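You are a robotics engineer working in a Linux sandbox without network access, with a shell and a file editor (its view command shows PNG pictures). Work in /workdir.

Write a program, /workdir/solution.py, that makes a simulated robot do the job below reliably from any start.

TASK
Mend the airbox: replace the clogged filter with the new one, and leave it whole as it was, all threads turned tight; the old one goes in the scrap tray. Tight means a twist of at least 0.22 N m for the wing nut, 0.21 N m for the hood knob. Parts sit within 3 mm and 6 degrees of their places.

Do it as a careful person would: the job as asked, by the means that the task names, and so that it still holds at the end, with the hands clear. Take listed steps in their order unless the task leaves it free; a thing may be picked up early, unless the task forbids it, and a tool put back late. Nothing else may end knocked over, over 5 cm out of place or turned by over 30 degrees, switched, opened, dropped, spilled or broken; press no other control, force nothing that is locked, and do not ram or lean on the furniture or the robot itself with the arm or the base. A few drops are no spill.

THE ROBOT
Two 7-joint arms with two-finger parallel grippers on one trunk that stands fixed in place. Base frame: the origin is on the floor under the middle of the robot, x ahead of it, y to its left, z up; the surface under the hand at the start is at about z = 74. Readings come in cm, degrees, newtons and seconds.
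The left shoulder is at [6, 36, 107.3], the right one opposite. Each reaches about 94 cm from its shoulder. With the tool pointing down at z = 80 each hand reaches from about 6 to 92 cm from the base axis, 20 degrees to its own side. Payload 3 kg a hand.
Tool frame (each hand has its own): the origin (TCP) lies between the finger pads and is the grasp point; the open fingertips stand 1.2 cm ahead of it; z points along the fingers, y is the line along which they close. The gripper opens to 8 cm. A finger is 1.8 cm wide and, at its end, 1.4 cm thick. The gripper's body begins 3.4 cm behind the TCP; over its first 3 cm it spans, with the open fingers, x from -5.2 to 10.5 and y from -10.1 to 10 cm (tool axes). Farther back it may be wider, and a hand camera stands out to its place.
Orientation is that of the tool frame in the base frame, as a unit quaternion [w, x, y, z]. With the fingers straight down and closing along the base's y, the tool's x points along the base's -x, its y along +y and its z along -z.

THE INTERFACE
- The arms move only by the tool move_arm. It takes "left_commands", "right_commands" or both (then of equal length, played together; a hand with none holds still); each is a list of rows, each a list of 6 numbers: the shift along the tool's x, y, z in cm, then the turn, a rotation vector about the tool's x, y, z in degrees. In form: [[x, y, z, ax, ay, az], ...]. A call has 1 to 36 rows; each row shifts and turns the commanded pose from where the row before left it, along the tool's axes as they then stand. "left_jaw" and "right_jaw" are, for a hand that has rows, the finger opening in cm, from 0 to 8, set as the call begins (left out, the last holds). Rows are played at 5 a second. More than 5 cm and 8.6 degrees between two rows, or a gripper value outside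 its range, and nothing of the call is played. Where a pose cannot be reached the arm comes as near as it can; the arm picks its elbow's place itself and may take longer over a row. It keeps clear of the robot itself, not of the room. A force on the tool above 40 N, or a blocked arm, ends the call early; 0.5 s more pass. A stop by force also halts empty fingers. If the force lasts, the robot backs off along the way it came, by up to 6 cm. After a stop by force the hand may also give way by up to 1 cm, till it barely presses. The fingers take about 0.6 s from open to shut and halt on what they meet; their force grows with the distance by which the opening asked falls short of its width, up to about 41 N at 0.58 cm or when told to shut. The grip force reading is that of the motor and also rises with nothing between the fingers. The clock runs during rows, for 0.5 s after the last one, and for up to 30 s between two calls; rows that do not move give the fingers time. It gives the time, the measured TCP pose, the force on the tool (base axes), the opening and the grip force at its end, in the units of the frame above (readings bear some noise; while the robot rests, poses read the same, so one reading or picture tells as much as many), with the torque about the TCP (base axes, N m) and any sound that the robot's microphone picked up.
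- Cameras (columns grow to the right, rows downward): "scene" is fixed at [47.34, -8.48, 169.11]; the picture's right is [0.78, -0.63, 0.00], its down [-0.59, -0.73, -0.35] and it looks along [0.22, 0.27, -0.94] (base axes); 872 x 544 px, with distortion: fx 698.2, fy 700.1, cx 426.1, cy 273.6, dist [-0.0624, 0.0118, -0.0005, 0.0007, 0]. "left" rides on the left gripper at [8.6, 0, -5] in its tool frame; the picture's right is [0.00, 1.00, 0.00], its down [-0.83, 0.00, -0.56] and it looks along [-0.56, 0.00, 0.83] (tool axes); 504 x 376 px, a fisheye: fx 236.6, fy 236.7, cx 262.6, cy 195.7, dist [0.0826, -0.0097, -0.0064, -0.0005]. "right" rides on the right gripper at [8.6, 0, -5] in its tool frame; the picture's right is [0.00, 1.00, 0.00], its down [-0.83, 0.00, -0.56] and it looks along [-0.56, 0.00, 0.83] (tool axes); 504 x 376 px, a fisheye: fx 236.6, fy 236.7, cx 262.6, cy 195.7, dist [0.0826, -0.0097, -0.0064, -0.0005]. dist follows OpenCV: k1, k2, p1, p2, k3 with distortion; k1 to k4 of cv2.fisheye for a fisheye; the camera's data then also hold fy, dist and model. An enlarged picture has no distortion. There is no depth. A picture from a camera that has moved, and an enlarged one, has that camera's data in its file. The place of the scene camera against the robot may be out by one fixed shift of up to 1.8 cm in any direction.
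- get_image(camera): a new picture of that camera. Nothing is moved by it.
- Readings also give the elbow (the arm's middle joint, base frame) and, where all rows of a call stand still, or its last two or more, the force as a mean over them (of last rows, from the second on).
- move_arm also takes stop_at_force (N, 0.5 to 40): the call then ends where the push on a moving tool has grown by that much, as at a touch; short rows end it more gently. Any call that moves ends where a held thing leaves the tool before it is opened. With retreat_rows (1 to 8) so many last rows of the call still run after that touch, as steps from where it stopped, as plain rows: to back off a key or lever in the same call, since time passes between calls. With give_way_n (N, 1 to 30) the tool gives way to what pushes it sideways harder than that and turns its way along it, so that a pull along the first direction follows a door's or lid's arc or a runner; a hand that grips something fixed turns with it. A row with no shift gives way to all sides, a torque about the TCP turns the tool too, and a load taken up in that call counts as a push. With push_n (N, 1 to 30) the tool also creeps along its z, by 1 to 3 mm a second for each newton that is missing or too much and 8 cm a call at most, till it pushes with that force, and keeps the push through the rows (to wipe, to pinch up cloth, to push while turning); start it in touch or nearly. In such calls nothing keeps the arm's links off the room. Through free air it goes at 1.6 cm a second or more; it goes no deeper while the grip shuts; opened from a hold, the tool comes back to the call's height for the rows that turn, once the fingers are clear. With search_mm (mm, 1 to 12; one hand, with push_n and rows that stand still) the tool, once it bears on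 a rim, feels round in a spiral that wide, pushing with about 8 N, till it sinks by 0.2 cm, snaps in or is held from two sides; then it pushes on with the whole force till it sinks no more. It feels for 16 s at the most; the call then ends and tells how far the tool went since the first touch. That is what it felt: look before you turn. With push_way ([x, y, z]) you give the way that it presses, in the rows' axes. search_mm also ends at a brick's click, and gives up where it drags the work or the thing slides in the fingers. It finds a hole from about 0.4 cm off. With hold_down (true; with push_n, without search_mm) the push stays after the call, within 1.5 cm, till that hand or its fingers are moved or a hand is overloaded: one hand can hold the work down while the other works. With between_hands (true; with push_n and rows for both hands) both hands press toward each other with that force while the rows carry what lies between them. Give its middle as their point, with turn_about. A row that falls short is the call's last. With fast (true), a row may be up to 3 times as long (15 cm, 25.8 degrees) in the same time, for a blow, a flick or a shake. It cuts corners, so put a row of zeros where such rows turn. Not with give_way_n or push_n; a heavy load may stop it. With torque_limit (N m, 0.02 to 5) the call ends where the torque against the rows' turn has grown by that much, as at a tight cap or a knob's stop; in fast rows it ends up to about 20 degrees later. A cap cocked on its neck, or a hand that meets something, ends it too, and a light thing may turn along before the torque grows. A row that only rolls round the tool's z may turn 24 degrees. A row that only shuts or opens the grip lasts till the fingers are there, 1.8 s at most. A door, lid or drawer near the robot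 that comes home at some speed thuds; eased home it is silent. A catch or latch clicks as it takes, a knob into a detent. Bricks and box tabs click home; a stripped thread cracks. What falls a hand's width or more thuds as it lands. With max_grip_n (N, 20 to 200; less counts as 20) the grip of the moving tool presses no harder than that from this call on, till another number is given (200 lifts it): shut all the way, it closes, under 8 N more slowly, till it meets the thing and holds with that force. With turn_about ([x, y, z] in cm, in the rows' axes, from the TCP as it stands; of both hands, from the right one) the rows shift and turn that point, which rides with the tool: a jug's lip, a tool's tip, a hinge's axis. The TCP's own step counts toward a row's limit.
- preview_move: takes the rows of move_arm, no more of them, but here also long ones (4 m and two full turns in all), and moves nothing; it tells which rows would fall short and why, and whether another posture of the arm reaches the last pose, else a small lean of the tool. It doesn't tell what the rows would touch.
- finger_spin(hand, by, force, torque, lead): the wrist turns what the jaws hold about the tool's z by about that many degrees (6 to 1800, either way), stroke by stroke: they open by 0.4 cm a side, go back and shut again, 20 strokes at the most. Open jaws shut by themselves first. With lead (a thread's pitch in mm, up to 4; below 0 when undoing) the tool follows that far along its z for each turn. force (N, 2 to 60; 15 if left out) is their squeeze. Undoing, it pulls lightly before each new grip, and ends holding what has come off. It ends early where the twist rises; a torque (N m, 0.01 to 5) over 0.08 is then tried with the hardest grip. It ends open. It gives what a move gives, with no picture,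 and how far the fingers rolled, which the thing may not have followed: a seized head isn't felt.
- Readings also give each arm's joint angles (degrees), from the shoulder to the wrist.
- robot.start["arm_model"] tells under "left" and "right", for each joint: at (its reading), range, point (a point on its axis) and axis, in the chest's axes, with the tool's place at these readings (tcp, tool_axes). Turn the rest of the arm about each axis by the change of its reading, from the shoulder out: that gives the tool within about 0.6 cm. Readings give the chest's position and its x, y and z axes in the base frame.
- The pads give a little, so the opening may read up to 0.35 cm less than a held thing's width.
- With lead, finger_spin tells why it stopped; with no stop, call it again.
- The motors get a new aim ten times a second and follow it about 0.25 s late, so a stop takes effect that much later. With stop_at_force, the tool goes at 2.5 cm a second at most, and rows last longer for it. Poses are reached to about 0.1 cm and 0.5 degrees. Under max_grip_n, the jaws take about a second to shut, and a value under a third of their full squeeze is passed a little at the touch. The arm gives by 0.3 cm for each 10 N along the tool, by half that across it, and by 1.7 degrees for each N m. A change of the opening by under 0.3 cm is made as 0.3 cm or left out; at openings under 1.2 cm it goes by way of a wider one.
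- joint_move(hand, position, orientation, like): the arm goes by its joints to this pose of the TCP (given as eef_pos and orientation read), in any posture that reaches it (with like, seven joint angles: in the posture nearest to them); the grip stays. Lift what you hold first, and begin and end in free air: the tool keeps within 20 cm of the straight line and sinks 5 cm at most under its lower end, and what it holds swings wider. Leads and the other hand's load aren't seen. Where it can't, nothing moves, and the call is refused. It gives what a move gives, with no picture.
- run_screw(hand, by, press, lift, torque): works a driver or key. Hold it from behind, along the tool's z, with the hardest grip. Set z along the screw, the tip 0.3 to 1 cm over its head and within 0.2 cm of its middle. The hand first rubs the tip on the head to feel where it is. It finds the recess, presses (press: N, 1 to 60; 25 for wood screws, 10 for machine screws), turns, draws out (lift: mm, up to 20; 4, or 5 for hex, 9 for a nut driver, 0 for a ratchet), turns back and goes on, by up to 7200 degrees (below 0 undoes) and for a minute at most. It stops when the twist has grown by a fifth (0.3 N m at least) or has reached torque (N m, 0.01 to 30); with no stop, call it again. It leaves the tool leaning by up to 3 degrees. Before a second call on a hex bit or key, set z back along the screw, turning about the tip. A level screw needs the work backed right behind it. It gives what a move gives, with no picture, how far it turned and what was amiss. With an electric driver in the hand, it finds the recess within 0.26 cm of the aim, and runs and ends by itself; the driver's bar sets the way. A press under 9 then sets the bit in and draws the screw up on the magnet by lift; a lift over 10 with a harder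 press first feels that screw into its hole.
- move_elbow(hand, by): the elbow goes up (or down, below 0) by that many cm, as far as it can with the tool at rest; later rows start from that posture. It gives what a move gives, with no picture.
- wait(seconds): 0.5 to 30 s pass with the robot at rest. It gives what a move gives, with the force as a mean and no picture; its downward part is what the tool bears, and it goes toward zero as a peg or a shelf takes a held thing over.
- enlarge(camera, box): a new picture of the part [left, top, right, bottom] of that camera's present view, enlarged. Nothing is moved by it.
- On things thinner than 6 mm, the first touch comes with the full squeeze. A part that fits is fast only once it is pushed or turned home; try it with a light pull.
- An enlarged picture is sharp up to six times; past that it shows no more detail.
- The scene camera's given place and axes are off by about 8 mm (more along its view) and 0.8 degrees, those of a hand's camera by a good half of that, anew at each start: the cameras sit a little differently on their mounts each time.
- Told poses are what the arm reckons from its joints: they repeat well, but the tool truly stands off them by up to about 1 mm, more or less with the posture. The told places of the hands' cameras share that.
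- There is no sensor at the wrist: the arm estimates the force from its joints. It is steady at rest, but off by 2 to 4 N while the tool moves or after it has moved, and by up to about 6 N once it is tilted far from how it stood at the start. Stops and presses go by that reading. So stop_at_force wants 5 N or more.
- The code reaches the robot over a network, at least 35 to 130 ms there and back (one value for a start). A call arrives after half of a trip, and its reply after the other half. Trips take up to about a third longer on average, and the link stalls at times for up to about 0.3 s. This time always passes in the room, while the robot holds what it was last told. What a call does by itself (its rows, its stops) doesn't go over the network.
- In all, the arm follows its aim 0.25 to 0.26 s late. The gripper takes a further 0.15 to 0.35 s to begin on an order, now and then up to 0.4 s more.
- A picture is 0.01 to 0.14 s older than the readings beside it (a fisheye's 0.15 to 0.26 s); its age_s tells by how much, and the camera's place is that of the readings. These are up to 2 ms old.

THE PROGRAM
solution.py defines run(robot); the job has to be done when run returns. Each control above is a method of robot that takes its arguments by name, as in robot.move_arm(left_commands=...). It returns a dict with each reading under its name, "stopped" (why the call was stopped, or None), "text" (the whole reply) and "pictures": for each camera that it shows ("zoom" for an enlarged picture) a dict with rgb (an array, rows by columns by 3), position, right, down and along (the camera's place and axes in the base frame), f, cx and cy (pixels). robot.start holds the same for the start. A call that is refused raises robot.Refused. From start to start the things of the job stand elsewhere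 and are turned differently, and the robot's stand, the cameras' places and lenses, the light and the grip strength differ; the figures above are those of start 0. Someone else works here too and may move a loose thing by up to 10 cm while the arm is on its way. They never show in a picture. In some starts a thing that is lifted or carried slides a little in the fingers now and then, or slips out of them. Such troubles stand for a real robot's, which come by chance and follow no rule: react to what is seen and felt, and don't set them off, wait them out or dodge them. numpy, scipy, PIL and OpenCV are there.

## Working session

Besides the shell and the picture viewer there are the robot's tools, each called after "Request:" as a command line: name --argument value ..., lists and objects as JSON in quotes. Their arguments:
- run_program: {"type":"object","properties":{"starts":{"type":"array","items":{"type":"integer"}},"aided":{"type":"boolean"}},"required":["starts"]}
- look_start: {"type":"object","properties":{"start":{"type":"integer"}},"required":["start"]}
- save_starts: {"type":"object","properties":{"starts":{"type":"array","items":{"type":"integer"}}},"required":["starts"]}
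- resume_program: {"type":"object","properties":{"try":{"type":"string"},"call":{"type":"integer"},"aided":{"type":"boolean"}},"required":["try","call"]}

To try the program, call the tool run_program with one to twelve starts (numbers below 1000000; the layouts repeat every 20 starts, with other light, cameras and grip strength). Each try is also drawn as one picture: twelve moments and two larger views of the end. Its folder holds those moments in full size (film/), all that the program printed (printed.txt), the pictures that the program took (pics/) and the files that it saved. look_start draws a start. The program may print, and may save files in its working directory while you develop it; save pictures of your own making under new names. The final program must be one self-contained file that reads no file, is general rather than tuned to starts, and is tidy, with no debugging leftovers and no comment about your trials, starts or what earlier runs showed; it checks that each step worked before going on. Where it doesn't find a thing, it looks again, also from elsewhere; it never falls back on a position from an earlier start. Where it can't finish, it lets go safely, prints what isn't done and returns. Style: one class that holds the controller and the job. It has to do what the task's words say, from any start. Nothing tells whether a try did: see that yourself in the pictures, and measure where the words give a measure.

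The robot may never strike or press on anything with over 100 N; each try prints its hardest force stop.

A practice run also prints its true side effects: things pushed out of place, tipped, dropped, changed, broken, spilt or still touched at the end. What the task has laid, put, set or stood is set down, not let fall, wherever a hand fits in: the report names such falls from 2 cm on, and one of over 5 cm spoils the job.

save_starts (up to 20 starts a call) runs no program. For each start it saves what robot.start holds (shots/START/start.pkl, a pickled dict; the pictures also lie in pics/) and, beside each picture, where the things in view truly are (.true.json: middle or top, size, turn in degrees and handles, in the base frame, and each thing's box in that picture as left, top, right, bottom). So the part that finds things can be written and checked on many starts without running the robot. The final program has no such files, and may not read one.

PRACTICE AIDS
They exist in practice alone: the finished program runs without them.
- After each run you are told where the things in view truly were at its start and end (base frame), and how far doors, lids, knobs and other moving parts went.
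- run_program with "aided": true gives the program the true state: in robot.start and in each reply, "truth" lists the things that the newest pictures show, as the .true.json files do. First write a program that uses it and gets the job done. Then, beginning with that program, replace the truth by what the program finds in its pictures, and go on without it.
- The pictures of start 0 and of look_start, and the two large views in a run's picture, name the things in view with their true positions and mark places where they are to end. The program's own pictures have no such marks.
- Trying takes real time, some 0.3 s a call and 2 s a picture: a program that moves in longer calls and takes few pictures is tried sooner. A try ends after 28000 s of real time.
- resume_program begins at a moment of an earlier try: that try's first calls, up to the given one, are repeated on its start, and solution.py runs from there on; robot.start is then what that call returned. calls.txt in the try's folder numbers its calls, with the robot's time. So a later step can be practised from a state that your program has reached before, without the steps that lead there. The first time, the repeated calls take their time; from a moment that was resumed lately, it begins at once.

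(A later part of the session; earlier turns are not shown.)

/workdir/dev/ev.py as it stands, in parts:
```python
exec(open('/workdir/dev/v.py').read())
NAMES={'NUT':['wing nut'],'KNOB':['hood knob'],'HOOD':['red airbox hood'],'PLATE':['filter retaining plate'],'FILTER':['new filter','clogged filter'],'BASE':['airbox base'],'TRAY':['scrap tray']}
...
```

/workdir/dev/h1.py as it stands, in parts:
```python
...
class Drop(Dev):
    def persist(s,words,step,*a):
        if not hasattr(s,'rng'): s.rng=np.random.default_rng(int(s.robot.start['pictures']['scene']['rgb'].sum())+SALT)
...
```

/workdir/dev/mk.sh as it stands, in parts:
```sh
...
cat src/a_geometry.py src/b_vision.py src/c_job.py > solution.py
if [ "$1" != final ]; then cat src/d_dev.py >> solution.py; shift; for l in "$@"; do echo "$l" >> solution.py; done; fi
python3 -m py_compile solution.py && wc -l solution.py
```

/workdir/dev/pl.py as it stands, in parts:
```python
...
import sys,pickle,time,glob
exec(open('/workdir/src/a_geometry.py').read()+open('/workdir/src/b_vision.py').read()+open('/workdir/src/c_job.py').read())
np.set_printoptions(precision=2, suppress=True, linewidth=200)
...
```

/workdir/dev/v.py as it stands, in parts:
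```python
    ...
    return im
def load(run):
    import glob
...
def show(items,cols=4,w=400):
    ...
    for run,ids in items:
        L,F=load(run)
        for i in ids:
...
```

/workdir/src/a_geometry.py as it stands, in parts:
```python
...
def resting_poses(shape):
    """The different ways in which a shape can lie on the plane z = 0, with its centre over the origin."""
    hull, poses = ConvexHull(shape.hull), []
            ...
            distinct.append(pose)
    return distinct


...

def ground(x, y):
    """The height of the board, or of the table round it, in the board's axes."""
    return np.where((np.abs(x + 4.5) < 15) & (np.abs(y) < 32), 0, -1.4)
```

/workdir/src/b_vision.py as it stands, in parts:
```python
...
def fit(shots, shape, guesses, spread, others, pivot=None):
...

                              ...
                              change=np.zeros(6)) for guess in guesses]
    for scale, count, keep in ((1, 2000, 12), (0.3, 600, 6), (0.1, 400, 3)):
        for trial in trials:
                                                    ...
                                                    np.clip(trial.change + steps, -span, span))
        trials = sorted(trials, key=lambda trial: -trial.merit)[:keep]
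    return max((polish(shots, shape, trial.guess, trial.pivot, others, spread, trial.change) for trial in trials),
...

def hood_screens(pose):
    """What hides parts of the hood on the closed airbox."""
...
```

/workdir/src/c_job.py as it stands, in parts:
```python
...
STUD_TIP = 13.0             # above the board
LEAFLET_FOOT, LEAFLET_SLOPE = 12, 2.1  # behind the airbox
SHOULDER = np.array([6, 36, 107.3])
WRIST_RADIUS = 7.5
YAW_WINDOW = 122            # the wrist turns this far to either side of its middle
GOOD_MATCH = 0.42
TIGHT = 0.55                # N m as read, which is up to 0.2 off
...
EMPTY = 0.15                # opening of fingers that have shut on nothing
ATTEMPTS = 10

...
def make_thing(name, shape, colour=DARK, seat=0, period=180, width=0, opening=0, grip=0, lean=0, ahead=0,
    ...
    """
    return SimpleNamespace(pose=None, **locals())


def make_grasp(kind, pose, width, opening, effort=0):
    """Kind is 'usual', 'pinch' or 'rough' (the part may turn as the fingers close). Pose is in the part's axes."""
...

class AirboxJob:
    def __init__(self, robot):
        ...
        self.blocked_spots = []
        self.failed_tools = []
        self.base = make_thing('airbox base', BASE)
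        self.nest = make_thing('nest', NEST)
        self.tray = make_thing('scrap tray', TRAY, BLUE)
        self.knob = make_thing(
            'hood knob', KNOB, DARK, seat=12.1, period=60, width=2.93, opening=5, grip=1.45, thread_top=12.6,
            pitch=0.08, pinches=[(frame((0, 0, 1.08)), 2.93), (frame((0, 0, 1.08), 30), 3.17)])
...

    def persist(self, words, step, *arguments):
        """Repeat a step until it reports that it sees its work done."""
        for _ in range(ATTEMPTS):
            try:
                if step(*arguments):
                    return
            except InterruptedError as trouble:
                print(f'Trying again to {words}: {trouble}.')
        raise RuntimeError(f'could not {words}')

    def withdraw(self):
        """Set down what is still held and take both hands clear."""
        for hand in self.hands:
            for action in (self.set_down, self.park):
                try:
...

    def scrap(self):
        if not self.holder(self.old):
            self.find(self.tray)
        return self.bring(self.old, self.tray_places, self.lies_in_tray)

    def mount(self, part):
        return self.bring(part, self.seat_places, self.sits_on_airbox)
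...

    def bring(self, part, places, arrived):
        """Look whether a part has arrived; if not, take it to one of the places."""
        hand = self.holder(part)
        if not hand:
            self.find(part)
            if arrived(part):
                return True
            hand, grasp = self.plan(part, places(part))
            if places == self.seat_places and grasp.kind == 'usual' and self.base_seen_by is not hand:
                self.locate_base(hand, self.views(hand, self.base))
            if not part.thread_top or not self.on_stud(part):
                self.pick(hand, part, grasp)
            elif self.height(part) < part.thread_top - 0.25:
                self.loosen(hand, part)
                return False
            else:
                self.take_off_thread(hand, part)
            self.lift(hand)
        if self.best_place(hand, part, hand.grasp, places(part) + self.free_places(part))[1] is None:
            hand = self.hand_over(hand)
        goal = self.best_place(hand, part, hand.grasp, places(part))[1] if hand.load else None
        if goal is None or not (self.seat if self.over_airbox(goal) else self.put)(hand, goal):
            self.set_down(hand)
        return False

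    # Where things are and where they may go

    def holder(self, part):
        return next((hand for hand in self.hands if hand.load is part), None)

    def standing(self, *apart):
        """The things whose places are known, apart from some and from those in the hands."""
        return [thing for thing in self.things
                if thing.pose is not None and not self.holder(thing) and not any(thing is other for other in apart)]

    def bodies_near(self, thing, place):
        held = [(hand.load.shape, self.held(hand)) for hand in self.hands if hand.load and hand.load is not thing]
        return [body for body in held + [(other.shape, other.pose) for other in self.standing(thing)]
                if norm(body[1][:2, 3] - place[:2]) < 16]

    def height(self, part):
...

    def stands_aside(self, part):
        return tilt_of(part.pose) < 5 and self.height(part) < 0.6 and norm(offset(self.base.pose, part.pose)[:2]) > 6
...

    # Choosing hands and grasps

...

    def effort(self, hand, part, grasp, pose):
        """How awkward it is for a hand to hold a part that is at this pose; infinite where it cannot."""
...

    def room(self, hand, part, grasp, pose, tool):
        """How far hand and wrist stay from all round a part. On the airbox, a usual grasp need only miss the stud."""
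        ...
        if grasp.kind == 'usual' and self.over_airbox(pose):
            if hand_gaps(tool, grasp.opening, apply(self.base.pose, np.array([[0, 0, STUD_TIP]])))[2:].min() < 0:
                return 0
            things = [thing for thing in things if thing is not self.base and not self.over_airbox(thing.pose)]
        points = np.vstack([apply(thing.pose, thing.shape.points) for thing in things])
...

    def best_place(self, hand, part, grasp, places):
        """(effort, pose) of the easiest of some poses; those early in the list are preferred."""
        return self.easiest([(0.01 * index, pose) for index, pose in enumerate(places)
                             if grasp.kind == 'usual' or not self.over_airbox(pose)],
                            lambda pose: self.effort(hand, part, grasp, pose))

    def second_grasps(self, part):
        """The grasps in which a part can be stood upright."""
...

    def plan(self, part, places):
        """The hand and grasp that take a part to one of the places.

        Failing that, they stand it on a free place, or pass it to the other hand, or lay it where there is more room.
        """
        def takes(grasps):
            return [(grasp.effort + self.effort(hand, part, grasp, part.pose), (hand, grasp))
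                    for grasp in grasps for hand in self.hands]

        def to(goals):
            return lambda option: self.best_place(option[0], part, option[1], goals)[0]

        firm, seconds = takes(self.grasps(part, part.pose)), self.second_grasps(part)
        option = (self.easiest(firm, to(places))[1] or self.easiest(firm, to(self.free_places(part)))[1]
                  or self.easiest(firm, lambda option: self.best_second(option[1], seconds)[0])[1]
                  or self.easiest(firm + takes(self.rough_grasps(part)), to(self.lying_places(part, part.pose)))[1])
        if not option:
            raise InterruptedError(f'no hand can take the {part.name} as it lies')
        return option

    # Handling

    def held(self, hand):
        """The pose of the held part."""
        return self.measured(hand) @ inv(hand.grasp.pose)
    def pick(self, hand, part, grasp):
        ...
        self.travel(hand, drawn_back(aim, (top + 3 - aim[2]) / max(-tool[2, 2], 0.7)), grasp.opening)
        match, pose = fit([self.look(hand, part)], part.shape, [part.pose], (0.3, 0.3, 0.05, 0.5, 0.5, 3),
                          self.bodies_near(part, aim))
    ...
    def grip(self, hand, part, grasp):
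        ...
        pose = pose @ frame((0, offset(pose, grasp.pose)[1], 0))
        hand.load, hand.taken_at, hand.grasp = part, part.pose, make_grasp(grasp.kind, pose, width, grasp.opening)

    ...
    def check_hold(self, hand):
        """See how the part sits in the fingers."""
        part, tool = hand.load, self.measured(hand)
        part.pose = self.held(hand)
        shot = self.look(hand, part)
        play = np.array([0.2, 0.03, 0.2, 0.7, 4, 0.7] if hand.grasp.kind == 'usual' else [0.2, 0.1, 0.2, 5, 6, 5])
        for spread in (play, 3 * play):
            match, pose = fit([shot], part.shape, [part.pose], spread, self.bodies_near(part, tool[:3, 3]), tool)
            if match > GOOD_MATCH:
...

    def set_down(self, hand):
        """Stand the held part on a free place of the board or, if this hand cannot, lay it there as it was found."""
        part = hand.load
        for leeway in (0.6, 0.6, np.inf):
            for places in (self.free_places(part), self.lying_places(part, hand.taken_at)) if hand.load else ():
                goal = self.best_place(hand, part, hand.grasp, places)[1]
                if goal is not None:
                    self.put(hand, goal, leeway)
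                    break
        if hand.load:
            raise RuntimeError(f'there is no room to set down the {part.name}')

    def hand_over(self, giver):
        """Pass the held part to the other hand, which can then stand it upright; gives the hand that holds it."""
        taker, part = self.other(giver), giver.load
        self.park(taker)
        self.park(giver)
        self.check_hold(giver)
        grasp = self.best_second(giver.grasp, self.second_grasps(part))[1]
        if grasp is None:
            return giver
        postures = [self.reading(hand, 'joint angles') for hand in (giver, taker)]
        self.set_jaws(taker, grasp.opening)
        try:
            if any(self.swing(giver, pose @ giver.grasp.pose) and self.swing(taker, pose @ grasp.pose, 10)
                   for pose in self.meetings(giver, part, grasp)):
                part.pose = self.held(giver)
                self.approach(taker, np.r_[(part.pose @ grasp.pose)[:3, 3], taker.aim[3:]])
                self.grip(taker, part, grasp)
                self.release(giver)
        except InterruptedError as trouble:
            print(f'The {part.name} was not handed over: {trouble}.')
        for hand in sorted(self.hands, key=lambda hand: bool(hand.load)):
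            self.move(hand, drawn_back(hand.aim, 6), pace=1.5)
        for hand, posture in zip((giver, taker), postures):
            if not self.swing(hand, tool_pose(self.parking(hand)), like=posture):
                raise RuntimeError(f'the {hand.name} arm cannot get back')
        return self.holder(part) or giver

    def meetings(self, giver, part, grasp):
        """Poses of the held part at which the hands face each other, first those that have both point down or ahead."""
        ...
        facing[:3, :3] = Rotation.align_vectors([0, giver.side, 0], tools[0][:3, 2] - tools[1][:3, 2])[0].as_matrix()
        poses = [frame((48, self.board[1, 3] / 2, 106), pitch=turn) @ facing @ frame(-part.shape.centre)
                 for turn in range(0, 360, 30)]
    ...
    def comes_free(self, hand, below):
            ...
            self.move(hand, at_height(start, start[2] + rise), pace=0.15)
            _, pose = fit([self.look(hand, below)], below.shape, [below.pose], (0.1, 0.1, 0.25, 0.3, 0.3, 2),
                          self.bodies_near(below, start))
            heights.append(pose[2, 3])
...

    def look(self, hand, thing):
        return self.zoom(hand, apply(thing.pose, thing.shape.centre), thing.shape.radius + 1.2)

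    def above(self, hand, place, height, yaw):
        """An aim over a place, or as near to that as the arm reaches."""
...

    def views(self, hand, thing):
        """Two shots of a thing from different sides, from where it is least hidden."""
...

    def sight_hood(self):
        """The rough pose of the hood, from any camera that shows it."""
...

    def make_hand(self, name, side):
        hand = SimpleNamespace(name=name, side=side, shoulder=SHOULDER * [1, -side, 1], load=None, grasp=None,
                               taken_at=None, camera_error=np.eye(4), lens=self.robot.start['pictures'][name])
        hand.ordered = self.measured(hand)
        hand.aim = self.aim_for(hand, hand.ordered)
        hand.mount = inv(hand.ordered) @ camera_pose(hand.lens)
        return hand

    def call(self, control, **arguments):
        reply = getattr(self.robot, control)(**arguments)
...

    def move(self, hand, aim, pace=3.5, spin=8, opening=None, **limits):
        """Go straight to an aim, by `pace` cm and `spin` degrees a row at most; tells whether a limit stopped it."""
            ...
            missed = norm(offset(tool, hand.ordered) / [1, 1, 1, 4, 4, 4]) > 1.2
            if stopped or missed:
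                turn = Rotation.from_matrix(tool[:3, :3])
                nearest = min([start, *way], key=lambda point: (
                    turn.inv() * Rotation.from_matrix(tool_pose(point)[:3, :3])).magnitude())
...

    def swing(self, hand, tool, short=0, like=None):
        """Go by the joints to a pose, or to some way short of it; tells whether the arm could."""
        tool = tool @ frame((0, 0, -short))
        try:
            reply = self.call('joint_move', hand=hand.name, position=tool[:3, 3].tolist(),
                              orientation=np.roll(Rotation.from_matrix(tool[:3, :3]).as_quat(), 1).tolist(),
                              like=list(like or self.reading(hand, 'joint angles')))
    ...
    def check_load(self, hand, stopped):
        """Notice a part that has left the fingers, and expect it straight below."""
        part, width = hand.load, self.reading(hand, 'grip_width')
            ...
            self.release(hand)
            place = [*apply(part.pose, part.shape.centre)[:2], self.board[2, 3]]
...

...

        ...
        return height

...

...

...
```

```bash
cd /workdir; mkdir -p dev/old/src_033 && cp src/*.py dev/old/src_033/; cat > /tmp/e1.py <<'E'
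exec(open('/workdir/dev/ed.py').read())
s=open('/workdir/src/c_job.py').read()
def between(a,b,new):
    global s
    assert s.count(a)==1 and s.count(b)>=1,(a,b,s.count(a),s.count(b))
    i=s.index(a); j=s.index(b,i+1); s=s[:i]+new+s[j:]

between("GOOD_MATCH = 0.42","TIGHT =","GOOD_MATCH, SURE_MATCH, CLEAR_MATCH = 0.42, 0.58, 0.78\n")
s=s.replace("ATTEMPTS = 10","ATTEMPTS = 16")
s=s.replace("return SimpleNamespace(pose=None, **locals())","return SimpleNamespace(pose=None, last_seen=None, **locals())")
between("def make_grasp(","class AirboxJob",'''def make_grasp(kind, pose, width, opening, effort=0, slack=0):
    """Kind is 'usual', 'pinch' or 'rough' (the part may turn as the fingers close). Pose is in the part's axes.

    Slack is how much nearer to other things than planned the hand may come.
    """
    return SimpleNamespace(**locals())


''')
between("    def persist(","    def withdraw",'''    def persist(self, words, step, *arguments):
        """Repeat a step until it reports that it sees its work done."""
        for _ in range(ATTEMPTS):
            try:
                for hand in self.hands:
                    if hand.stuck:
                        self.park(hand)
                if step(*arguments):
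                    return
            except InterruptedError as trouble:
                print(f'Trying again to {words}: {trouble}.')
        raise RuntimeError(f'could not {words}')

''')
between("    def scrap(self)","    def mount(",'''    def scrap(self):
        if not self.loaded():
            self.find(self.tray)
        return self.bring(self.old, self.tray_places, self.lies_in_tray)

''')
between("    def bring(","    def standing(",'''    def bring(self, part, places, arrived):
        """Look whether a part has arrived; if not, take it to one of the places."""
        if not self.loaded():
            self.find(part)
            if arrived(part):
                return True
            if not self.take(part, places) and not self.take_obstacle(part, places):
                raise InterruptedError(f'no hand can take the {part.name} as it lies')
        hand = self.loaded()
        if hand:
            self.deliver(hand, places if hand.load is part else self.free_places)
        return False

    def take(self, part, places):
        """Take up a part, or else loosen it on its thread; tells whether a hand could get at it."""
        option = self.plan(part, places(part))
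        if not option:
            return False
        hand, grasp = option
        if places == self.seat_places and grasp.kind == 'usual' and self.base_seen_by is not hand:
            self.locate_base(hand, self.views(hand, self.base, self.base.pose))
        if not part.thread_top or not self.on_stud(part):
            self.pick(hand, part, grasp)
        elif self.height(part) < part.thread_top - 0.25:
            self.loosen(hand, part)
        else:
            self.take_off_thread(hand, part)
        if hand.load:
            self.lift(hand)
        return True

    def take_obstacle(self, part, places):
        """Take up a loose part that keeps the hands from another one or from its places, if there is such a part."""
        for other in self.standing(part):
            if other.seat and not self.over_airbox(other.pose):
                pose, other.pose = other.pose, None
                helps, other.pose = self.plan(part, places(part)), pose
                if helps and self.find(other) and self.take(other, self.free_places):
                    self.blocked_spots.append(pose[:3, 3])
                    return True
        return False

    def deliver(self, hand, places):
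        """Take the held part to one of the places or, failing that, a step nearer to them."""
        part = hand.load
        if self.best_place(hand, part, hand.grasp, places(part) + self.free_places(part))[1] is None:
            hand = self.hand_over(hand)
        goal = self.best_place(hand, part, hand.grasp, places(part))[1]
        if goal is None or not (self.seat if self.over_airbox(goal) else self.put)(hand, goal):
            self.set_down(hand)

    # Where things are and where they may go. A place is an (effort, pose) pair.

    def loaded(self):
        return next((hand for hand in self.hands if hand.load), None)

''')
between("    def standing(","    def bodies_near(",'''    def standing(self, *apart):
        """The things whose places are known, apart from some and from those in the hands."""
        apart = [*apart, self.right.load, self.left.load]
        return [thing for thing in self.things if thing.pose is not None and not any(thing is other for other in apart)]

''')
between("    def stands_aside(","    # Choosing hands",'''    def floor(self, points):
        """The height of the table, the board or the tray's floor under some points."""
        x, y, _ = np.moveaxis(apply(inv(self.board), points), -1, 0)
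        return self.board[2, 3] + np.where((np.abs(x + 4.5) < 15) & (np.abs(y) < 32), 0.4 * self.over_tray(points), -1.4)

    def over_tray(self, points):
        return self.tray.pose is not None and (np.abs(apply(inv(self.tray.pose), points)[..., :2]) < [6.7, 5.2]).all(-1)

    def over_floor(self, points):
        """How far the lowest of some points is above what lies under it."""
        return np.min(points[:, 2] - self.floor(points))

    def stands_aside(self, part):
        return (tilt_of(part.pose) < 5 and self.height(part) < 0.3 and not self.over_tray(part.pose[:3, 3])
                and norm(offset(self.base.pose, part.pose)[:2]) > 5 + 0.6 * part.shape.radius)

    def lies_in_tray(self, part):
        points = apply(part.pose, part.shape.hull)
        return self.over_tray(points).all() and self.over_floor(points) < 0.4

    def seat_places(self, part):
        """On the stud, and best turned as the part was found there."""
        if part.thread_top:
            return [(0, self.base.pose @ frame((0, 0, part.thread_top), turn)) for turn in range(0, 360, 30)]
        return [(effort, self.base.pose @ frame((0, 0, part.seat), turn))
                for effort, turn in ((0, 0), (6 * (part is not self.new), 180))]

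    def tray_places(self, part):
        places = [(0, self.tray.pose @ frame((0, 0, 0.4), turn)) for turn in range(0, 360, 30)]
        return places + (self.lying(part, part.pose, places) if tilt_of(part.pose) > 60 else [])

    def free_places(self, part):
        """Upright on the board, near the airbox but with room round them for a hand: the best in each area."""
        others = self.standing(part, self.nest)

        def crowding(spot):
            if any(norm(spot - taken) < 9 for taken in [self.board[:3, 3], *self.blocked_spots[-3:]]):
                return np.inf
            total = 0.1 * norm(spot - self.base.pose[:3, 3])
            for other in others:
                big = [thing.shape is HOOD or thing.shape is FILTER for thing in (part, other)]
                wanted = 19 if self.hood is part or self.hood is other else 14 if any(big) else 8.5
                distance = norm(spot[:2] - other.pose[:2, 3])
                if other is self.base or self.over_airbox(other.pose):
                    wanted = (17 if big[0] else 11) * (other is self.base)
                elif distance < 0.9 * (part.shape.radius + other.shape.radius):
                    return np.inf
                elif other is self.tray:
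                    wanted = 8 + 1.3 * part.shape.radius
                total += max(0, wanted - distance)
            return total

        spots = [min((apply(self.board, np.array([x, y, 0])) for y in area), key=crowding)
                 for x in (-11.5, -6, 0) for area in np.arange(-25, 26, 2.5).reshape(7, 3)]
        return [(0.4 * effort, frame(spot, turn)) for spot, effort in zip(spots, map(crowding, spots))
                for turn in range(0, 360, 30) if effort < np.inf]

    def lying(self, part, pose, places):
        """The same places, for a part that lies as it does at this pose."""
        lying = frame(-np.r_[apply(pose, part.shape.centre)[:2], lowest(part.shape, pose)]) @ pose
        return [(effort, place @ lying) for effort, place in places]

''')
between("    def effort(","    def room(",'''    def wrist_bend(self, hand, tool):
        """The angle from the forearm in toward the tool; the wrist turns over where this comes near zero."""
        arm = self.wrist(hand, tool) - hand.shoulder
        length, level = norm(arm), norm(arm[:2])
        elbow = np.arccos(np.clip((length ** 2 + FOREARM ** 2 - UPPER_ARM ** 2) / (2 * length * FOREARM), -1, 1))
        outward = np.arctan2(tool[:2, 2] @ arm[:2] / level, -tool[2, 2])
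        return 78 + np.degrees(np.arctan2(arm[2], level) - elbow - outward)

    def effort(self, hand, part, grasp, pose):
        """How awkward it is for a hand to hold a part that is at this pose; infinite where it cannot."""
        tool = pose @ grasp.pose
        if tool[2, 2] > 0.2 or self.over_floor(apply(tool, hand_points(grasp.opening))) < 0.05 - grasp.slack:
            return np.inf
        aim = self.aim_for(hand, tool)
        if (abs(aim[3] - self.middle_yaw(hand, aim)) > YAW_WINDOW + 5 * min(grasp.slack, 1)
                or norm(aim[:2] - self.parking(self.other(hand))[:2]) < 28):
            return np.inf
        way = [tool, tool_pose(drawn_back(aim, 5)), tool_pose(at_height(aim, self.clear_height(tool, part, pose)))]
        stretch = max(self.stretch(hand, point) for point in way)
        if stretch > min(grasp.slack, 0.3):
            return np.inf
        gap = min(self.room(hand, part, grasp, pose, point) for point in way[:2])
        if gap < 0.25 - grasp.slack:
            return np.inf
        failures = sum(norm(tool[:3, 3] - other[:3, 3]) < 1 and np.abs(tool[:3, :3].T @ other[:3, :3]).trace() > 2.92
                       for other in self.failed_tools)
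        return (2 * max(0, 2 - gap) + 0.2 * max(0, stretch + 8) + 0.15 * max(0, 10 - self.wrist_bend(hand, tool))
                + 0.01 * abs(aim[3]) + 0.02 * (abs(aim[4]) + abs(aim[5])) + 8 * failures)

''')
s=s.replace('''            if hand_gaps(tool, grasp.opening, apply(self.base.pose, np.array([[0, 0, STUD_TIP]])))[2:].min() < 0:
                return 0
''','''            gaps = hand_gaps(tool, grasp.opening, apply(self.base.pose, np.array([[0, 0, STUD_TIP]])))
            if gaps[:2].min() < 0.4 or gaps[2:].min() < 0:
                return -0.5
''')
s=s.replace("WRIST_RADIUS = 7.5\n","UPPER_ARM, FOREARM, WRIST_RADIUS = 32.7, 39.3, 7.5\n")
between("    def best_place(","    def second_grasps(",'''    def best_place(self, hand, part, grasp, places):
        """The easiest of some places, with the hand's effort added."""
        return self.easiest([place for place in places if grasp.kind == 'usual' or not self.over_airbox(place[1])],
                            lambda pose: self.effort(hand, part, grasp, pose))

''')
between("    def plan(","    # Handling",'''    def plan(self, part, places):
        """The hand and grasp that take a part to one of the places, unless the part or all places are hemmed in.

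        At need they first stand it on a free place, pass it to the other hand, or lay it where there is more room.
        """
        def takes(grasps, pose):
            return [(grasp.effort + self.effort(hand, part, grasp, pose), (hand, grasp))
                    for grasp in grasps for hand in self.hands]

        def to(goals):
            return lambda option: self.best_place(option[0], part, option[1], goals)[0]

        grasps, seconds, free = self.grasps(part, part.pose), self.second_grasps(part), self.free_places(part)
        firm = takes(grasps, part.pose)
        option = self.easiest(firm, to(places))[1]
        usual = [(hand, grasp) for grasp in grasps for hand in self.hands if grasp.kind == 'usual']
        if option or min(map(to(places), usual)) == np.inf:
            return option
        return (self.easiest(firm, to(free))[1]
                or self.easiest(firm, lambda option: self.best_second(option[1], seconds)[0])[1]
                or self.easiest(firm + takes(self.rough_grasps(part), part.pose),
                                to(self.lying(part, part.pose, free)))[1])

''')
s=s.replace('''        def takes(grasps, pose):
            return [(grasp.effort + self.effort(hand, part, grasp, pose), (hand, grasp))''','''        def takes(grasps):
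            return [(grasp.effort + self.effort(hand, part, grasp, part.pose), (hand, grasp))''').replace("firm = takes(grasps, part.pose)","firm = takes(grasps)").replace('''firm + takes(self.rough_grasps(part), part.pose),
                                to(''','''firm + takes(self.rough_grasps(part)), to(''')
s=s.replace("fit([self.look(hand, part)], part.shape, [part.pose], (0.3, 0.3, 0.05, 0.5, 0.5, 3),","fit([self.look(hand, part, part.pose)], part.shape, [part.pose], (0.3, 0.3, 0.05, 0.5, 0.5, 3),")
s=s.replace("hand.load, hand.taken_at, hand.grasp = part, part.pose, make_grasp(grasp.kind, pose, width, grasp.opening)","hand.load, hand.grasp = part, make_grasp(grasp.kind, pose, width, grasp.opening, slack=0.3)")
s=s.replace('''        part, tool = hand.load, self.measured(hand)
        part.pose = self.held(hand)
        shot = self.look(hand, part)
''','''        part, tool, guess = hand.load, self.measured(hand), self.held(hand)
        shot = self.look(hand, part, guess)
''').replace("fit([shot], part.shape, [part.pose], spread, self.bodies_near(part, tool[:3, 3]), tool)","fit([shot], part.shape, [guess], spread, self.bodies_near(part, tool[:3, 3]), tool)")
between("    def set_down(","    def meetings(",'''    def set_down(self, hand):
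        """Stand the held part on a free place of the board or, if this hand cannot, lay it there as best it can."""
        part = hand.load
        for leeway in (0.6, 0.6, 2, np.inf):
            if not hand.load:
                return
            hand.grasp.slack, free = leeway / 2, self.free_places(part)
            for places in (free, self.lying(part, part.pose, free), self.lying(part, self.held(hand), free)):
                goal = self.best_place(hand, part, hand.grasp, places)[1]
                if goal is not None:
                    self.put(hand, goal, leeway)
                    break

    def hand_over(self, giver):
        """Pass the held part to the other hand, which can then stand it upright; gives the hand that holds it."""
        taker, part, seconds = self.other(giver), giver.load, self.second_grasps(giver.load)
        if self.best_second(giver.grasp, seconds)[1]:
            self.park(taker)
            self.park(giver)
            self.check_hold(giver)
        grasp = self.best_second(giver.grasp, seconds)[1]
        if not grasp:
            return giver
        self.set_jaws(taker, grasp.opening)
        giver.stuck = taker.stuck = True
        try:
            if any(self.swing(giver, pose @ giver.grasp.pose) and self.swing(taker, pose @ grasp.pose, 10)
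                   for pose in self.meetings(giver, part, grasp)):
                part.pose = self.held(giver)
                self.approach(taker, np.r_[(part.pose @ grasp.pose)[:3, 3], taker.aim[3:]])
                self.grip(taker, part, grasp)
                self.release(giver)
        finally:
            for hand in sorted(self.hands, key=lambda hand: bool(hand.load)):
                self.move(hand, drawn_back(hand.aim, 6), pace=1.5, must_arrive=False)
        self.park(giver)
        self.park(taker)
        return self.loaded()

''')
s=s.replace("_, pose = fit([self.look(hand, below)], below.shape, [below.pose], (0.1, 0.1, 0.25, 0.3, 0.3, 2),\n                          self.bodies_near(below, start))",
"_, pose = fit([self.look(hand, below, below.pose)], below.shape, [below.pose],\n                          (0.1, 0.1, 0.25, 0.3, 0.3, 2), self.bodies_near(below, start))")
between("    def look(","    def above(",'''    def look(self, hand, thing, pose):
        return self.zoom(hand, apply(pose, thing.shape.centre), thing.shape.radius + 1.2)

''')
between("    def views(","    def sight_hood(",'''    def views(self, hand, thing, pose, height=17.5):
        """Two shots from different sides of a thing that is expected at a pose, from where it is least hidden."""
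        centre = apply(pose, thing.shape.centre)
        points, others = apply(pose, thing.shape.points), self.bodies_near(thing, centre)
        middle, height = self.middle_yaw(hand, centre), max(height, points[:, 2].max() - self.board[2, 3] + 3)
        aims = [self.above(hand, centre, height, yaw) for yaw in range(-225, 226, 45) if abs(yaw - middle) < YAW_WINDOW]
        costs = [np.mean(hidden((tool_pose(aim) @ hand.mount)[:3, 3], points, others)) + abs(aim[3]) / 400
                 for aim in aims]
        pair = min(((a, b) for a, b in itertools.combinations(range(len(aims)), 2) if 2 <= b - a <= 4),
                   key=lambda pair: costs[pair[0]] + costs[pair[1]])
        shots = []
        for index in sorted(pair, key=lambda index: abs(aims[index][3] - hand.aim[3])):
            self.travel(hand, aims[index], 8)
            shots.append(self.zoom(hand, self.base.pose[:3, 3] + [0, 0, height / 2 - 3.5], height / 2)
                         if self.over_airbox(pose) else self.look(hand, thing, pose))
        return shots

    def recognise(self, thing, shots, guesses, spread):
        """(match, pose) of a thing in some shots. It cannot be sunk in the floor; nearly level is taken as level."""
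        others = self.bodies_near(thing, guesses[0][:3, 3])
        match, pose = fit(shots, thing.shape, guesses, spread, others)
        if thing.shape is FILTER and tilt_of(pose) > 90:
            pose = pose @ frame((0, 0, 4.6), roll=180)
        if thing is not self.tray:
            match -= max(0, -0.25 - self.over_floor(apply(pose, thing.shape.hull)))
        if match > GOOD_MATCH and tilt_of(pose) < 2.5:
            level = frame(apply(pose, thing.shape.centre) - thing.shape.centre, yaw_of(pose))
            on_board = abs(level[2, 3] - self.board[2, 3]) < 0.25
            level[2, 3] = self.board[2, 3] if on_board else level[2, 3]
            _, pose = fit(shots, thing.shape, [level], (0.1, 0.1, 0.005 if on_board else 0.1, 0.01, 0.01, 1), others)
        return match, pose

    def recognise_lying(self, thing, shots, place, spread):
        """(match, pose) for each way in which a thing may lie on the floor near a place, flat and then propped up."""
        rests, floor = ([np.eye(4)], self.board[2, 3]) if thing is self.tray else (resting_poses(thing.shape),
                                                                                   self.floor(place))
        for askew, rest in itertools.product(((0.1, 3, 3), (0.4, 10, 10)), rests):
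            guesses = [frame([*place[:2], floor], turn) @ rest for turn in range(0, 360, 24)]
            yield self.recognise(thing, shots, guesses, (spread, spread, *askew, 6))

    def locate_base(self, hand, shots):
        """See where the base stands within the play of its nest."""
        match, pose = fit(shots, BASE, [self.board @ frame(yaw=90)], (0.15, 0.15, 0.005, 0.01, 0.01, 0.05),
                          self.bodies_near(self.base, self.board[:3, 3]))
        if match > GOOD_MATCH:
            self.base.pose, self.base_seen_by = pose, hand

    def find(self, thing):
        """Note where a thing is now; the search goes on until a match is beyond doubt."""
        thing.last_seen = thing.last_seen if thing.pose is None else thing.pose
        match, pose = best_of(self.sightings(thing), SURE_MATCH)
        if match < GOOD_MATCH:
            raise InterruptedError(f'the {thing.name} was not found')
        if thing.last_seen is not None and (inv(thing.last_seen) @ pose)[0, 0] < 0:
            pose = pose @ frame(yaw=180)
        thing.pose = pose
        return True

    def sightings(self, thing):
        """(match, pose) from close by: where a thing was, and then wherever else something like it shows."""
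        if thing.pose is not None:
            yield self.confirm(thing, thing.pose)
        searches = [self.search_board(thing), self.search_airbox(thing)]
        if thing.last_seen is not None and norm(offset(self.base.pose, thing.last_seen)[:2]) < 4:
            searches.reverse()
        for match, pose in itertools.chain(*searches):
            if match > GOOD_MATCH:
                yield self.confirm(thing, pose)

    def confirm(self, thing, pose):
        """(match, pose) of a thing in two views of a pose at which it is expected."""
        hand = self.nearest_hand(pose[:3, 3])
        shots = self.views(hand, thing, pose)
        guesses = [pose @ frame(yaw=turn) for turn in range(0, thing.period, 20)]
        trials = (self.recognise(thing, shots, guesses, (0.5, 0.5, 0.4, tilt, tilt, 6)) for tilt in (3, 9))
        if not self.over_airbox(pose):
            return best_of(itertools.chain(trials, self.recognise_lying(thing, shots, apply(pose, thing.shape.centre),
                                                                        0.5)), CLEAR_MATCH)
        sighting = best_of(trials, CLEAR_MATCH)
        if sighting[0] > GOOD_MATCH:
            thing.pose = sighting[1]
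            self.locate_base(hand, shots)
        return sighting

    def search_board(self, thing):
        """(match, pose) for whatever has a thing's colour, seen from high over each area of the board."""
        last = self.board if thing.last_seen is None else thing.last_seen
        stations = [apply(self.board, np.array([x, y, 0])) for x in (-12, 0) for y in (-20, 0, 20)]
        spread = 0.5 + 0.1 * thing.shape.radius
        for station in sorted(stations, key=lambda station: norm(station - [2, 0, 0] - last[:3, 3])):
            hand = self.nearest_hand(station)
            self.travel(hand, self.above(hand, station, 28, 0), 8)
            shots = [(spot, self.zoom(hand, spot + [0, 0, thing.shape.centre[2]], thing.shape.radius + 3 * spread))
                     for spot in self.likely_spots(hand, thing)]
            yield best_of((best_of(self.recognise_lying(thing, [shot], spot, spread), CLEAR_MATCH)
                           for spot, shot in shots), SURE_MATCH)

    def search_airbox(self, thing):
        """(match, pose) of a part on the airbox: on the stud, or else anyhow on top of what is there."""
        if not thing.seat:
            return
        seated = self.base.pose @ frame((0, 0, thing.thread_top or thing.seat))
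        shots = self.views(self.nearest_hand(seated[:3, 3]), thing, seated, 24)
        guesses = [seated @ frame(yaw=turn) for turn in range(0, thing.period, 20)]
        match, pose = self.recognise(thing, shots, guesses, (0.5, 0.5, 0.4, 5, 5, 6))
        if match > SURE_MATCH:
            yield match, pose
        rests, guesses = resting_poses(thing.shape), []
        for index in range(400):
            x, y, z, yaw, pitch, roll = self.chance.uniform(-1, 1, 6)
            rest = rests[index // 2 % len(rests)] if index % 2 and thing.thread_top else frame(-thing.shape.centre)
            rest = frame(-apply(rest, thing.shape.centre)) @ rest
            place = [3 * x, 2 * y, thing.seat + thing.shape.centre[2] + (0.2 + 0.3 * z) * thing.shape.radius]
            guesses.append(self.base.pose @ frame(place, 0, 25 * pitch, 25 * roll) @ frame(yaw=180 * yaw) @ rest)
        yield self.recognise(thing, shots, guesses, (0.5, 0.5, 0.4, 6, 6, 8))

    def likely_spots(self, hand, thing):
        picture = self.picture(hand.name)
        x, y = np.meshgrid(np.arange(-26, 14, 0.25), np.arange(-40, 40, 0.25))
        grid = apply(self.board, np.dstack([x, y, 0 * x]))
        rise = np.array([0, 0, min(thing.shape.centre[2], 3)])
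        grid[..., 2] = self.floor(grid) + rise[2]
        bodies = [(other.shape, other.pose) for other in self.standing(thing, self.tray)] + self.fingers(hand)
        return [spot - rise for spot in colour_spots(picture, camera_pose(picture) @ hand.camera_error, grid, bodies,
                                                     thing)]

''')
between("    def make_hand(","    def call(",'''    def make_hand(self, name, side):
        hand = SimpleNamespace(name=name, side=side, shoulder=SHOULDER * [1, -side, 1], load=None, grasp=None,
                               stuck=False, camera_error=np.eye(4), lens=self.robot.start['pictures'][name])
        hand.ordered = self.measured(hand)
        hand.aim = self.aim_for(hand, hand.ordered)
        hand.mount = inv(hand.ordered) @ camera_pose(hand.lens)
        return hand

''')
s=s.replace("def move(self, hand, aim, pace=3.5, spin=8, opening=None, **limits):","def move(self, hand, aim, pace=3.5, spin=8, opening=None, must_arrive=True, **limits):")
s=s.replace('''            if stopped or missed:
                raise InterruptedError(f'the {hand.name} arm did not get through ({stopped or "it fell short"})')
''','''            if stopped or missed and must_arrive:
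                hand.stuck = True
                raise InterruptedError(f'the {hand.name} arm did not get through ({stopped or "it fell short"})')
''')
s=s.replace('''            place = [*apply(part.pose, part.shape.centre)[:2], self.board[2, 3]]
            if self.over_airbox(part.pose):
                place = self.base.pose[:3, 3] + [0, 0, part.thread_top or part.seat]
            part.pose = frame(place, yaw_of(part.pose))
''','''            part.last_seen, part.pose = part.pose, None
''').replace('"""Notice a part that has left the fingers, and expect it straight below."""','"""Notice a part that has left the fingers."""')
between("    def rise(","    def travel(",'''    def rise(self, hand, aim):
        """Go up to where the hand can pass over everything on its way to an aim; gives that height."""
        tools = [tool_pose(point) for point in np.linspace(hand.aim, aim, 4)]
        height = max(self.clear_height(tool, hand.load, tool @ inv(hand.grasp.pose) if hand.load else None)
                     for tool in tools)
        if hand.aim[2] < height - 4 and not hand.load and norm(hand.aim[4:]) > 10:
            self.move(hand, drawn_back(hand.aim, 4), pace=1.5, must_arrive=False)
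        if hand.aim[2] < height - 0.3:
            self.move(hand, at_height(hand.aim, height), pace=2, must_arrive=hand.aim[2] < height - 4)
        self.raise_elbow(hand)
        return height

    def parking(self, hand):
        return np.array([42, self.board[1, 3] / 2 - 42 * hand.side, 108, 0, 0, 0])

    def park(self, hand):
        """Go out of the way by the joints, which also unwinds the arm. The tool may sag on such a move."""
        aim = self.parking(hand)
        if norm(hand.aim - aim) > 3 or hand.stuck:
            height = self.rise(hand, aim) + 6
            if hand.aim[2] < height - 1:
                start = self.above(hand, hand.aim, height - self.board[2, 3], hand.aim[3])
                self.move(hand, np.r_[start[:3], hand.aim[3:]], must_arrive=False)
            if not self.swing(hand, tool_pose(aim), like=PARKED_JOINTS):
                self.move(hand, aim)
            hand.stuck = False

''')
s=s.replace("LEAFLET_FOOT, LEAFLET_SLOPE = 12, 2.1  # behind the airbox\n","LEAFLET_FOOT, LEAFLET_SLOPE = 12, 2.1  # behind the airbox\nPARKED_JOINTS = [0, -30, 0, 150, 0, 60, 0]\n")
s=s.replace("        self.failed_tools = []\n","        self.failed_tools = []\n        self.chance = np.random.default_rng(0)\n")
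open('/workdir/src/c_job.py','w').write(s)
sub('a_geometry.py','''

def ground(x, y):
    """The height of the board, or of the table round it, in the board's axes."""
    return np.where((np.abs(x + 4.5) < 15) & (np.abs(y) < 32), 0, -1.4)
''','')
sub('b_vision.py','''    for scale, count, keep in ((1, 2000, 12), (0.3, 600, 6), (0.1, 400, 3)):''','''    for scale, count, keep in ((1, 2000, 4), (0.3, 600, 2), (0.1, 400, 1)):''',
'trial.merit)[:keep]','trial.merit)[:keep * max(3, len(guesses) // 30)]',
'''def hood_screens(pose):''','''def best_of(sightings, enough):
    """The best (match, pose) up to the first that matches well enough; a later one has to be clearly better."""
    best = 0, None
    for match, pose in sightings:
        if match > best[0] + 0.03:
            best = match, pose
        if best[0] > enough:
            break
    return best


def hood_screens(pose):''')
E
python3 /tmp/e1.py; grep -n "holder\|taken_at\|lying_places\|ground(\|lying_at" src/*.py dev/mc.py dev/h1.py; python3 - <<'E'
exec(open('/workdir/dev/pl.py').read())
print(BASE.centre,BASE.radius,[ (n,globals()[n].radius.round(2),globals()[n].centre.round(2),[round(tilt_of(p)) for p in resting_poses(globals()[n])]) for n in 'NUT KNOB HOOD PLATE FILTER TRAY'.split()])
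E
```

```text
[-0.    0.    4.61] 8.39206808742011 [('NUT', np.float64(1.86), array([-0.  , -0.  ,  0.57]), [0, 132, 90, 180]), ('KNOB', np.float64(1.73), array([-0.  ,  0.  ,  0.93]), [180, 0, 44, 90]), ('HOOD', np.float64(6.66), array([-0.  , -0.  ,  4.49]), [91, 180, 141, 0]), ('PLATE', np.float64(3.98), array([-0.  ,  0.  ,  0.64]), [0, 180, 90]), ('FILTER', np.float64(4.69), array([ 0. , -0. ,  2.3]), [90, 0, 180]), ('TRAY', np.float64(8.69), array([0.  , 0.  , 0.81]), [0, 180, 89])]
```

```bash
cd /workdir; grep -h "swing\|survey" runs/033_start{43,50,51}/dev.txt runs/032_start21/dev.txt | cut -c1-150 | grep -v "z \[ *-*0\. *-*0\. *-1\. *\]" | head -24
```

```text
   survey [70.    5.19 75.42] 90.10518493919663 err [0.   0.19 0.07] yaw 0 tilt 0/0 [ 0.13  0.16  0.56 -0.38  0.02 -0.03] [ 0.42 -0.18 -0.06  0.17  0.
   swing left True z [ 0.01 -1.    0.  ] x [-1.   -0.01  0.01] [-60  10  76 140  97  73 -54] [ 17.  38. 138.] e [-0.06 -0.02 -0.09  0.11  0.13 -0.14]
   swing right True z [0.01 1.   0.  ] x [-1.    0.01  0.01] [ 21  -1 -10 144  98  83 -53] [ 13. -35. 139.] e [ 0.   -0.02  0.01  0.22  0.13  0.19]
   survey [59.97  9.92 75.5 ] 89.4852366326911 err [-0.03 -0.08  0.15] yaw -1 tilt 0/0 [-0.02  0.09  0.07 -0.21 -0.18 -0.12] [-0.04  0.33 -0.71 -0.39 
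   swing left True z [ 0.29 -0.81 -0.51] x [ 0.71 -0.17  0.68] [ 53 -19 -21 148  92  26  99] [  7.  40. 140.] e [-0.03 -0.03  0.05  0.31 -0.03 -0.03]
   swing right True z [ 0.29  0.81 -0.51] x [ 0.89 -0.43 -0.17] [ 99 -47 -72 154 -39   0 -94] [ 17. -56. 131.] e [ 0.06  0.   -0.   -0.03 -0.1  -0.05]
   survey [65.12 -4.99 75.46] 90.3181345365379 err [0.12 0.01 0.11] yaw 0 tilt 0/0 [ 0.15 -0.27  0.09 -0.1   0.53  0.32] [-0.09  0.15 -0.05  0.14 -0.1
   swing left True z [ 0.24 -0.87 -0.44] x [-0.35 -0.5   0.8 ] [102  -7 -71 134  95  35  26] [ 14.  36. 139.] e [ 0.03 -0.03  0.03 -0.28  0.09  0.12]
   swing right True z [ 0.24  0.87 -0.44] x [-0.86 -0.02 -0.51] [ 72 -42 -45 156  62  20 -49] [  6. -54. 135.] e [ 0.02  0.02  0.05  0.08  0.19 -0.11]
   swing right True z [ 0.25  0.96 -0.15] x [-0.78  0.29  0.55] [ 50 -12 -34 144 102  57 -13] [ 10. -39. 140.] e [ 0.03 -0.03 -0.01  0.12  0.15  0.1 ]
   swing left True z [ 0.25 -0.96 -0.15] x [ 0.51 -0.01  0.86] [ 65 -20 -39 152 111  46  64] [  9.  43. 139.] e [ 0.03 -0.01  0.01  0.12 -0.16 -0.09]
```

```bash
cd /workdir; cat > /tmp/e2.py <<'E'
exec(open('/workdir/dev/ed.py').read())
sub('c_job.py',
"PARKED_JOINTS = [0, -30, 0, 150, 0, 60, 0]\n","PARKED_JOINTS = [0, -30, 0, 150, 0, 60, 0]\nMEETING_JOINTS = [25, -15, 0, 145, 95, 55, -45]\n",
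'''            if any(self.swing(giver, pose @ giver.grasp.pose) and self.swing(taker, pose @ grasp.pose, 10)
''','''            if any(self.swing(giver, pose @ giver.grasp.pose, MEETING_JOINTS)
                   and self.swing(taker, pose @ grasp.pose @ frame((0, 0, -10)), MEETING_JOINTS)
''',
'''        finally:
            for hand in sorted''','''        except InterruptedError as trouble:
            if not self.loaded():
                raise
            print(f'The {part.name} was not handed over: {trouble}.')
        finally:
            for hand in sorted''',
"frame((48, self.board[1, 3] / 2, 106), pitch=turn)","frame((54, self.board[1, 3] - 4, 106), pitch=turn)",
'''    def swing(self, hand, tool, short=0, like=None):
        """Go by the joints to a pose, or to some way short of it; tells whether the arm could."""
        tool = tool @ frame((0, 0, -short))
''','''    def swing(self, hand, tool, joints):
        """Go by the joints to a pose, in the posture nearest to a given one; tells whether the arm could."""
''',
'''tolist(),
                              like=list(like or self.reading(hand, 'joint angles')))''','''tolist(),
                              like=joints)''',
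"like=PARKED_JOINTS","PARKED_JOINTS",
"[0, 0, height / 2 - 3.5], height / 2)","[0, 0, height / 2 - 4], height / 2 + 0.8)",
"    return SimpleNamespace(pose=None, last_seen=None, **locals())","    rests = resting_poses(shape) if seat else [np.eye(4)]\n    return SimpleNamespace(pose=None, last_seen=None, **locals())",
'''        rests, floor = ([np.eye(4)], self.board[2, 3]) if thing is self.tray else (resting_poses(thing.shape),
                                                                                   self.floor(place))
        for askew, rest in itertools.product(((0.1, 3, 3), (0.4, 10, 10)), rests):''','''        floor = self.board[2, 3] if thing is self.tray else self.floor(place)
        for askew, rest in itertools.product(((0.1, 3, 3), (0.4, 10, 10)), thing.rests):''',
'''        rests, guesses = resting_poses(thing.shape), []
        for index in range(400):
            x, y, z, yaw, pitch, roll = self.chance.uniform(-1, 1, 6)
            rest = rests[index // 2 % len(rests)] if index % 2 and thing.thread_top else frame(-thing.shape.centre)
            rest = frame(-apply(rest, thing.shape.centre)) @ rest
            place = [3 * x, 2 * y, thing.seat + thing.shape.centre[2] + (0.2 + 0.3 * z) * thing.shape.radius]
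            guesses.append(self.base.pose @ frame(place, 0, 25 * pitch, 25 * roll) @ frame(yaw=180 * yaw) @ rest)
        yield self.recognise(thing, shots, guesses, (0.5, 0.5, 0.4, 6, 6, 8))
''','''        yield self.recognise(thing, shots, [self.askew_on_airbox(thing) for _ in range(400)], (0.5, 0.5, 0.4, 6, 6, 8))

    def askew_on_airbox(self, part):
        """A guess by chance at how a part has landed on the airbox; the small ones may have tumbled."""
        x, y, z, yaw, pitch, roll = self.chance.uniform(-1, 1, 6)
        rest = part.rests[self.chance.integers(len(part.rests)) if part.thread_top and z > 0 else 0]
        centre = [3 * x, 2 * y, part.seat + part.shape.centre[2] + (0.2 + 0.3 * z) * part.shape.radius]
        return (self.base.pose @ frame(centre, 0, 25 * pitch, 25 * roll) @ frame(yaw=180 * yaw)
                @ frame(-apply(rest, part.shape.centre)) @ rest)
''')
sub('a_geometry.py',"    return distinct\n","    return sorted(distinct, key=tilt_of)\n",
'with its centre over the origin."""','with its centre over the origin; upright first."""')
sub('d_dev.py',
'''    def plan(s,part,places):
        t=time.time(); h,g=super().plan(part,places); say('   plan',h.name,g.kind,'w%.2f'%g.width,s.aim_for(h,part.pose@g.pose),'%.1fs'%(time.time()-t)); return h,g
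    def swing(s,h,tool,short=0,like=None):
        r=super().swing(h,tool,short,like); say('   swing',h.name,r,'z',tool[:3,2],'x',tool[:3,0],np.round(s.reading(h,'joint angles')).astype(int),np.round(s.reading(h,'elbow')),'e',offset(tool@frame((0,0,-short)),s.measured(h))); return r
''','''    def plan(s,part,places):
        t=time.time(); o=super().plan(part,places)
        if not o: say('   plan NONE none',part.name,'%.1fs'%(time.time()-t)); return o
        h,g=o; say('   plan',h.name,g.kind,'w%.2f'%g.width,s.aim_for(h,part.pose@g.pose),'bend %.0f'%s.wrist_bend(h,part.pose@g.pose),part.name,'%.1fs'%(time.time()-t)); return o
    def swing(s,h,tool,joints):
        t=s.readings['t']; r=super().swing(h,tool,joints); print(s.n,h.name,'SWING',r,'z',tool[:3,2],'x',tool[:3,0],np.round(s.reading(h,'joint angles')).astype(int),np.round(s.reading(h,'elbow')),'e',offset(tool,s.measured(h)),'%.1fs'%(s.readings['t']-t),file=MOVF,flush=True); return r
    def confirm(s,t,p):
        m,q=super().confirm(t,p); say('    confirm %.2f'%m); s.lastm=m; return m,q
''',
"for t,r in zip(s.things,ref.things): t.__dict__.update({k:v for k,v in vars(r).items() if k!='pose'})","for t,r in zip(s.things,ref.things): t.__dict__.update({k:v for k,v in vars(r).items() if k not in('pose','last_seen') or not hasattr(t,k)})\n            s.chance=ref.chance\n            for h in s.hands:\n                h.stuck=getattr(h,'stuck',False)\n                if h.grasp: h.grasp.slack=0.3",
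"h.aim,file=MOVF,flush=True)\n    def twist","h.aim,'b%.0f'%s.wrist_bend(h,s.measured(h)),file=MOVF,flush=True)\n    def twist")
s=open('/workdir/dev/pl.py').read().replace("if k!='pose'})","if k not in('pose','last_seen') or not hasattr(t,k)})\n    s.chance=ref.chance").replace("    return s\n","    return s\n")
open('/workdir/dev/pl.py','w').write(s)
E
python3 /tmp/e2.py; cat > dev/ab.py <<'E'
exec(open('/workdir/dev/pl.py').read()); exec(open('/workdir/dev/v.py').read().split("np.set_printoptions")[1].split('\n',1)[1].replace("def load(","def loadr(").replace("L,F=load(","L,F=loadr("))
sys.path.insert(0,'/workdir/dev'); import lg
ims=[];lab=[]
for run,name,which in (('033_start42','knob',-1),('033_start52','hood',-1),('033_start51','knob',None)):
    L,F=loadr(run)
    st=sorted(glob.glob(f'/workdir/runs/{run}/state_*.pkl'))[-1]; s=load_state(st); t=getattr(s,name)
    fs=[f for f in F if len(f['guesses'])>100 and f['shape']==name.upper() and len(f['shots'])==2]
    f=fs[0]; shots=[shot_of(L[k]) for k in f['shots']]
    tr=L[f['shots'][-1]]['truth'][{'knob':'hood knob','hood':'red airbox hood'}[name]]
    print(run,np.array(tr['centre'])-s.board[:3,3],tr['tilt'])
    for rep in range(4):
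        t0=time.time(); m,p=s.recognise(t,shots,[s.askew_on_airbox(t) for _ in range(400)],(0.5,0.5,0.4,6,6,8))
        print('  %.2f'%m,apply(p,t.shape.centre)-s.board[:3,3],'%.0f'%tilt_of(p),'%.0fs'%(time.time()-t0),flush=True)
    for sh in shots: ims.append(draw(sh,[(t.shape,p)],s.bodies_near(t,p[:3,3]))); lab.append('%.2f'%m)
lg.sheet(ims,3,420,lab)
E
python3 dev/ab.py
```

```text
033_start42 [-2.51 -0.08 12.93] 0
  0.17 [-1.68  0.48 13.1 ] 11 36s
  0.87 [-2.37 -0.14 13.02] 0 34s
  0.72 [-2.36 -0.15 13.01] 5 34s
  0.79 [-2.37 -0.13 13.02] 3 28s
033_start52 [-0.68  2.45 10.09] 35
  0.36 [-1.05  2.6  10.07] 16 64s
  0.35 [-1.13  2.46 10.18] 31 60s
  0.39 [-0.93  2.84 10.57] 32 53s
  0.87 [-0.74  2.8  10.59] 34 61s
033_start51 [-1.42 -0.21 13.14] 15
  0.80 [-1.4  -0.28 13.23] 16 27s
  0.25 [-0.91  0.48 12.41] 16 27s
  0.82 [-1.4  -0.29 13.24] 15 28s
  0.25 [-1.18  0.16 13.07] 27 27s
```

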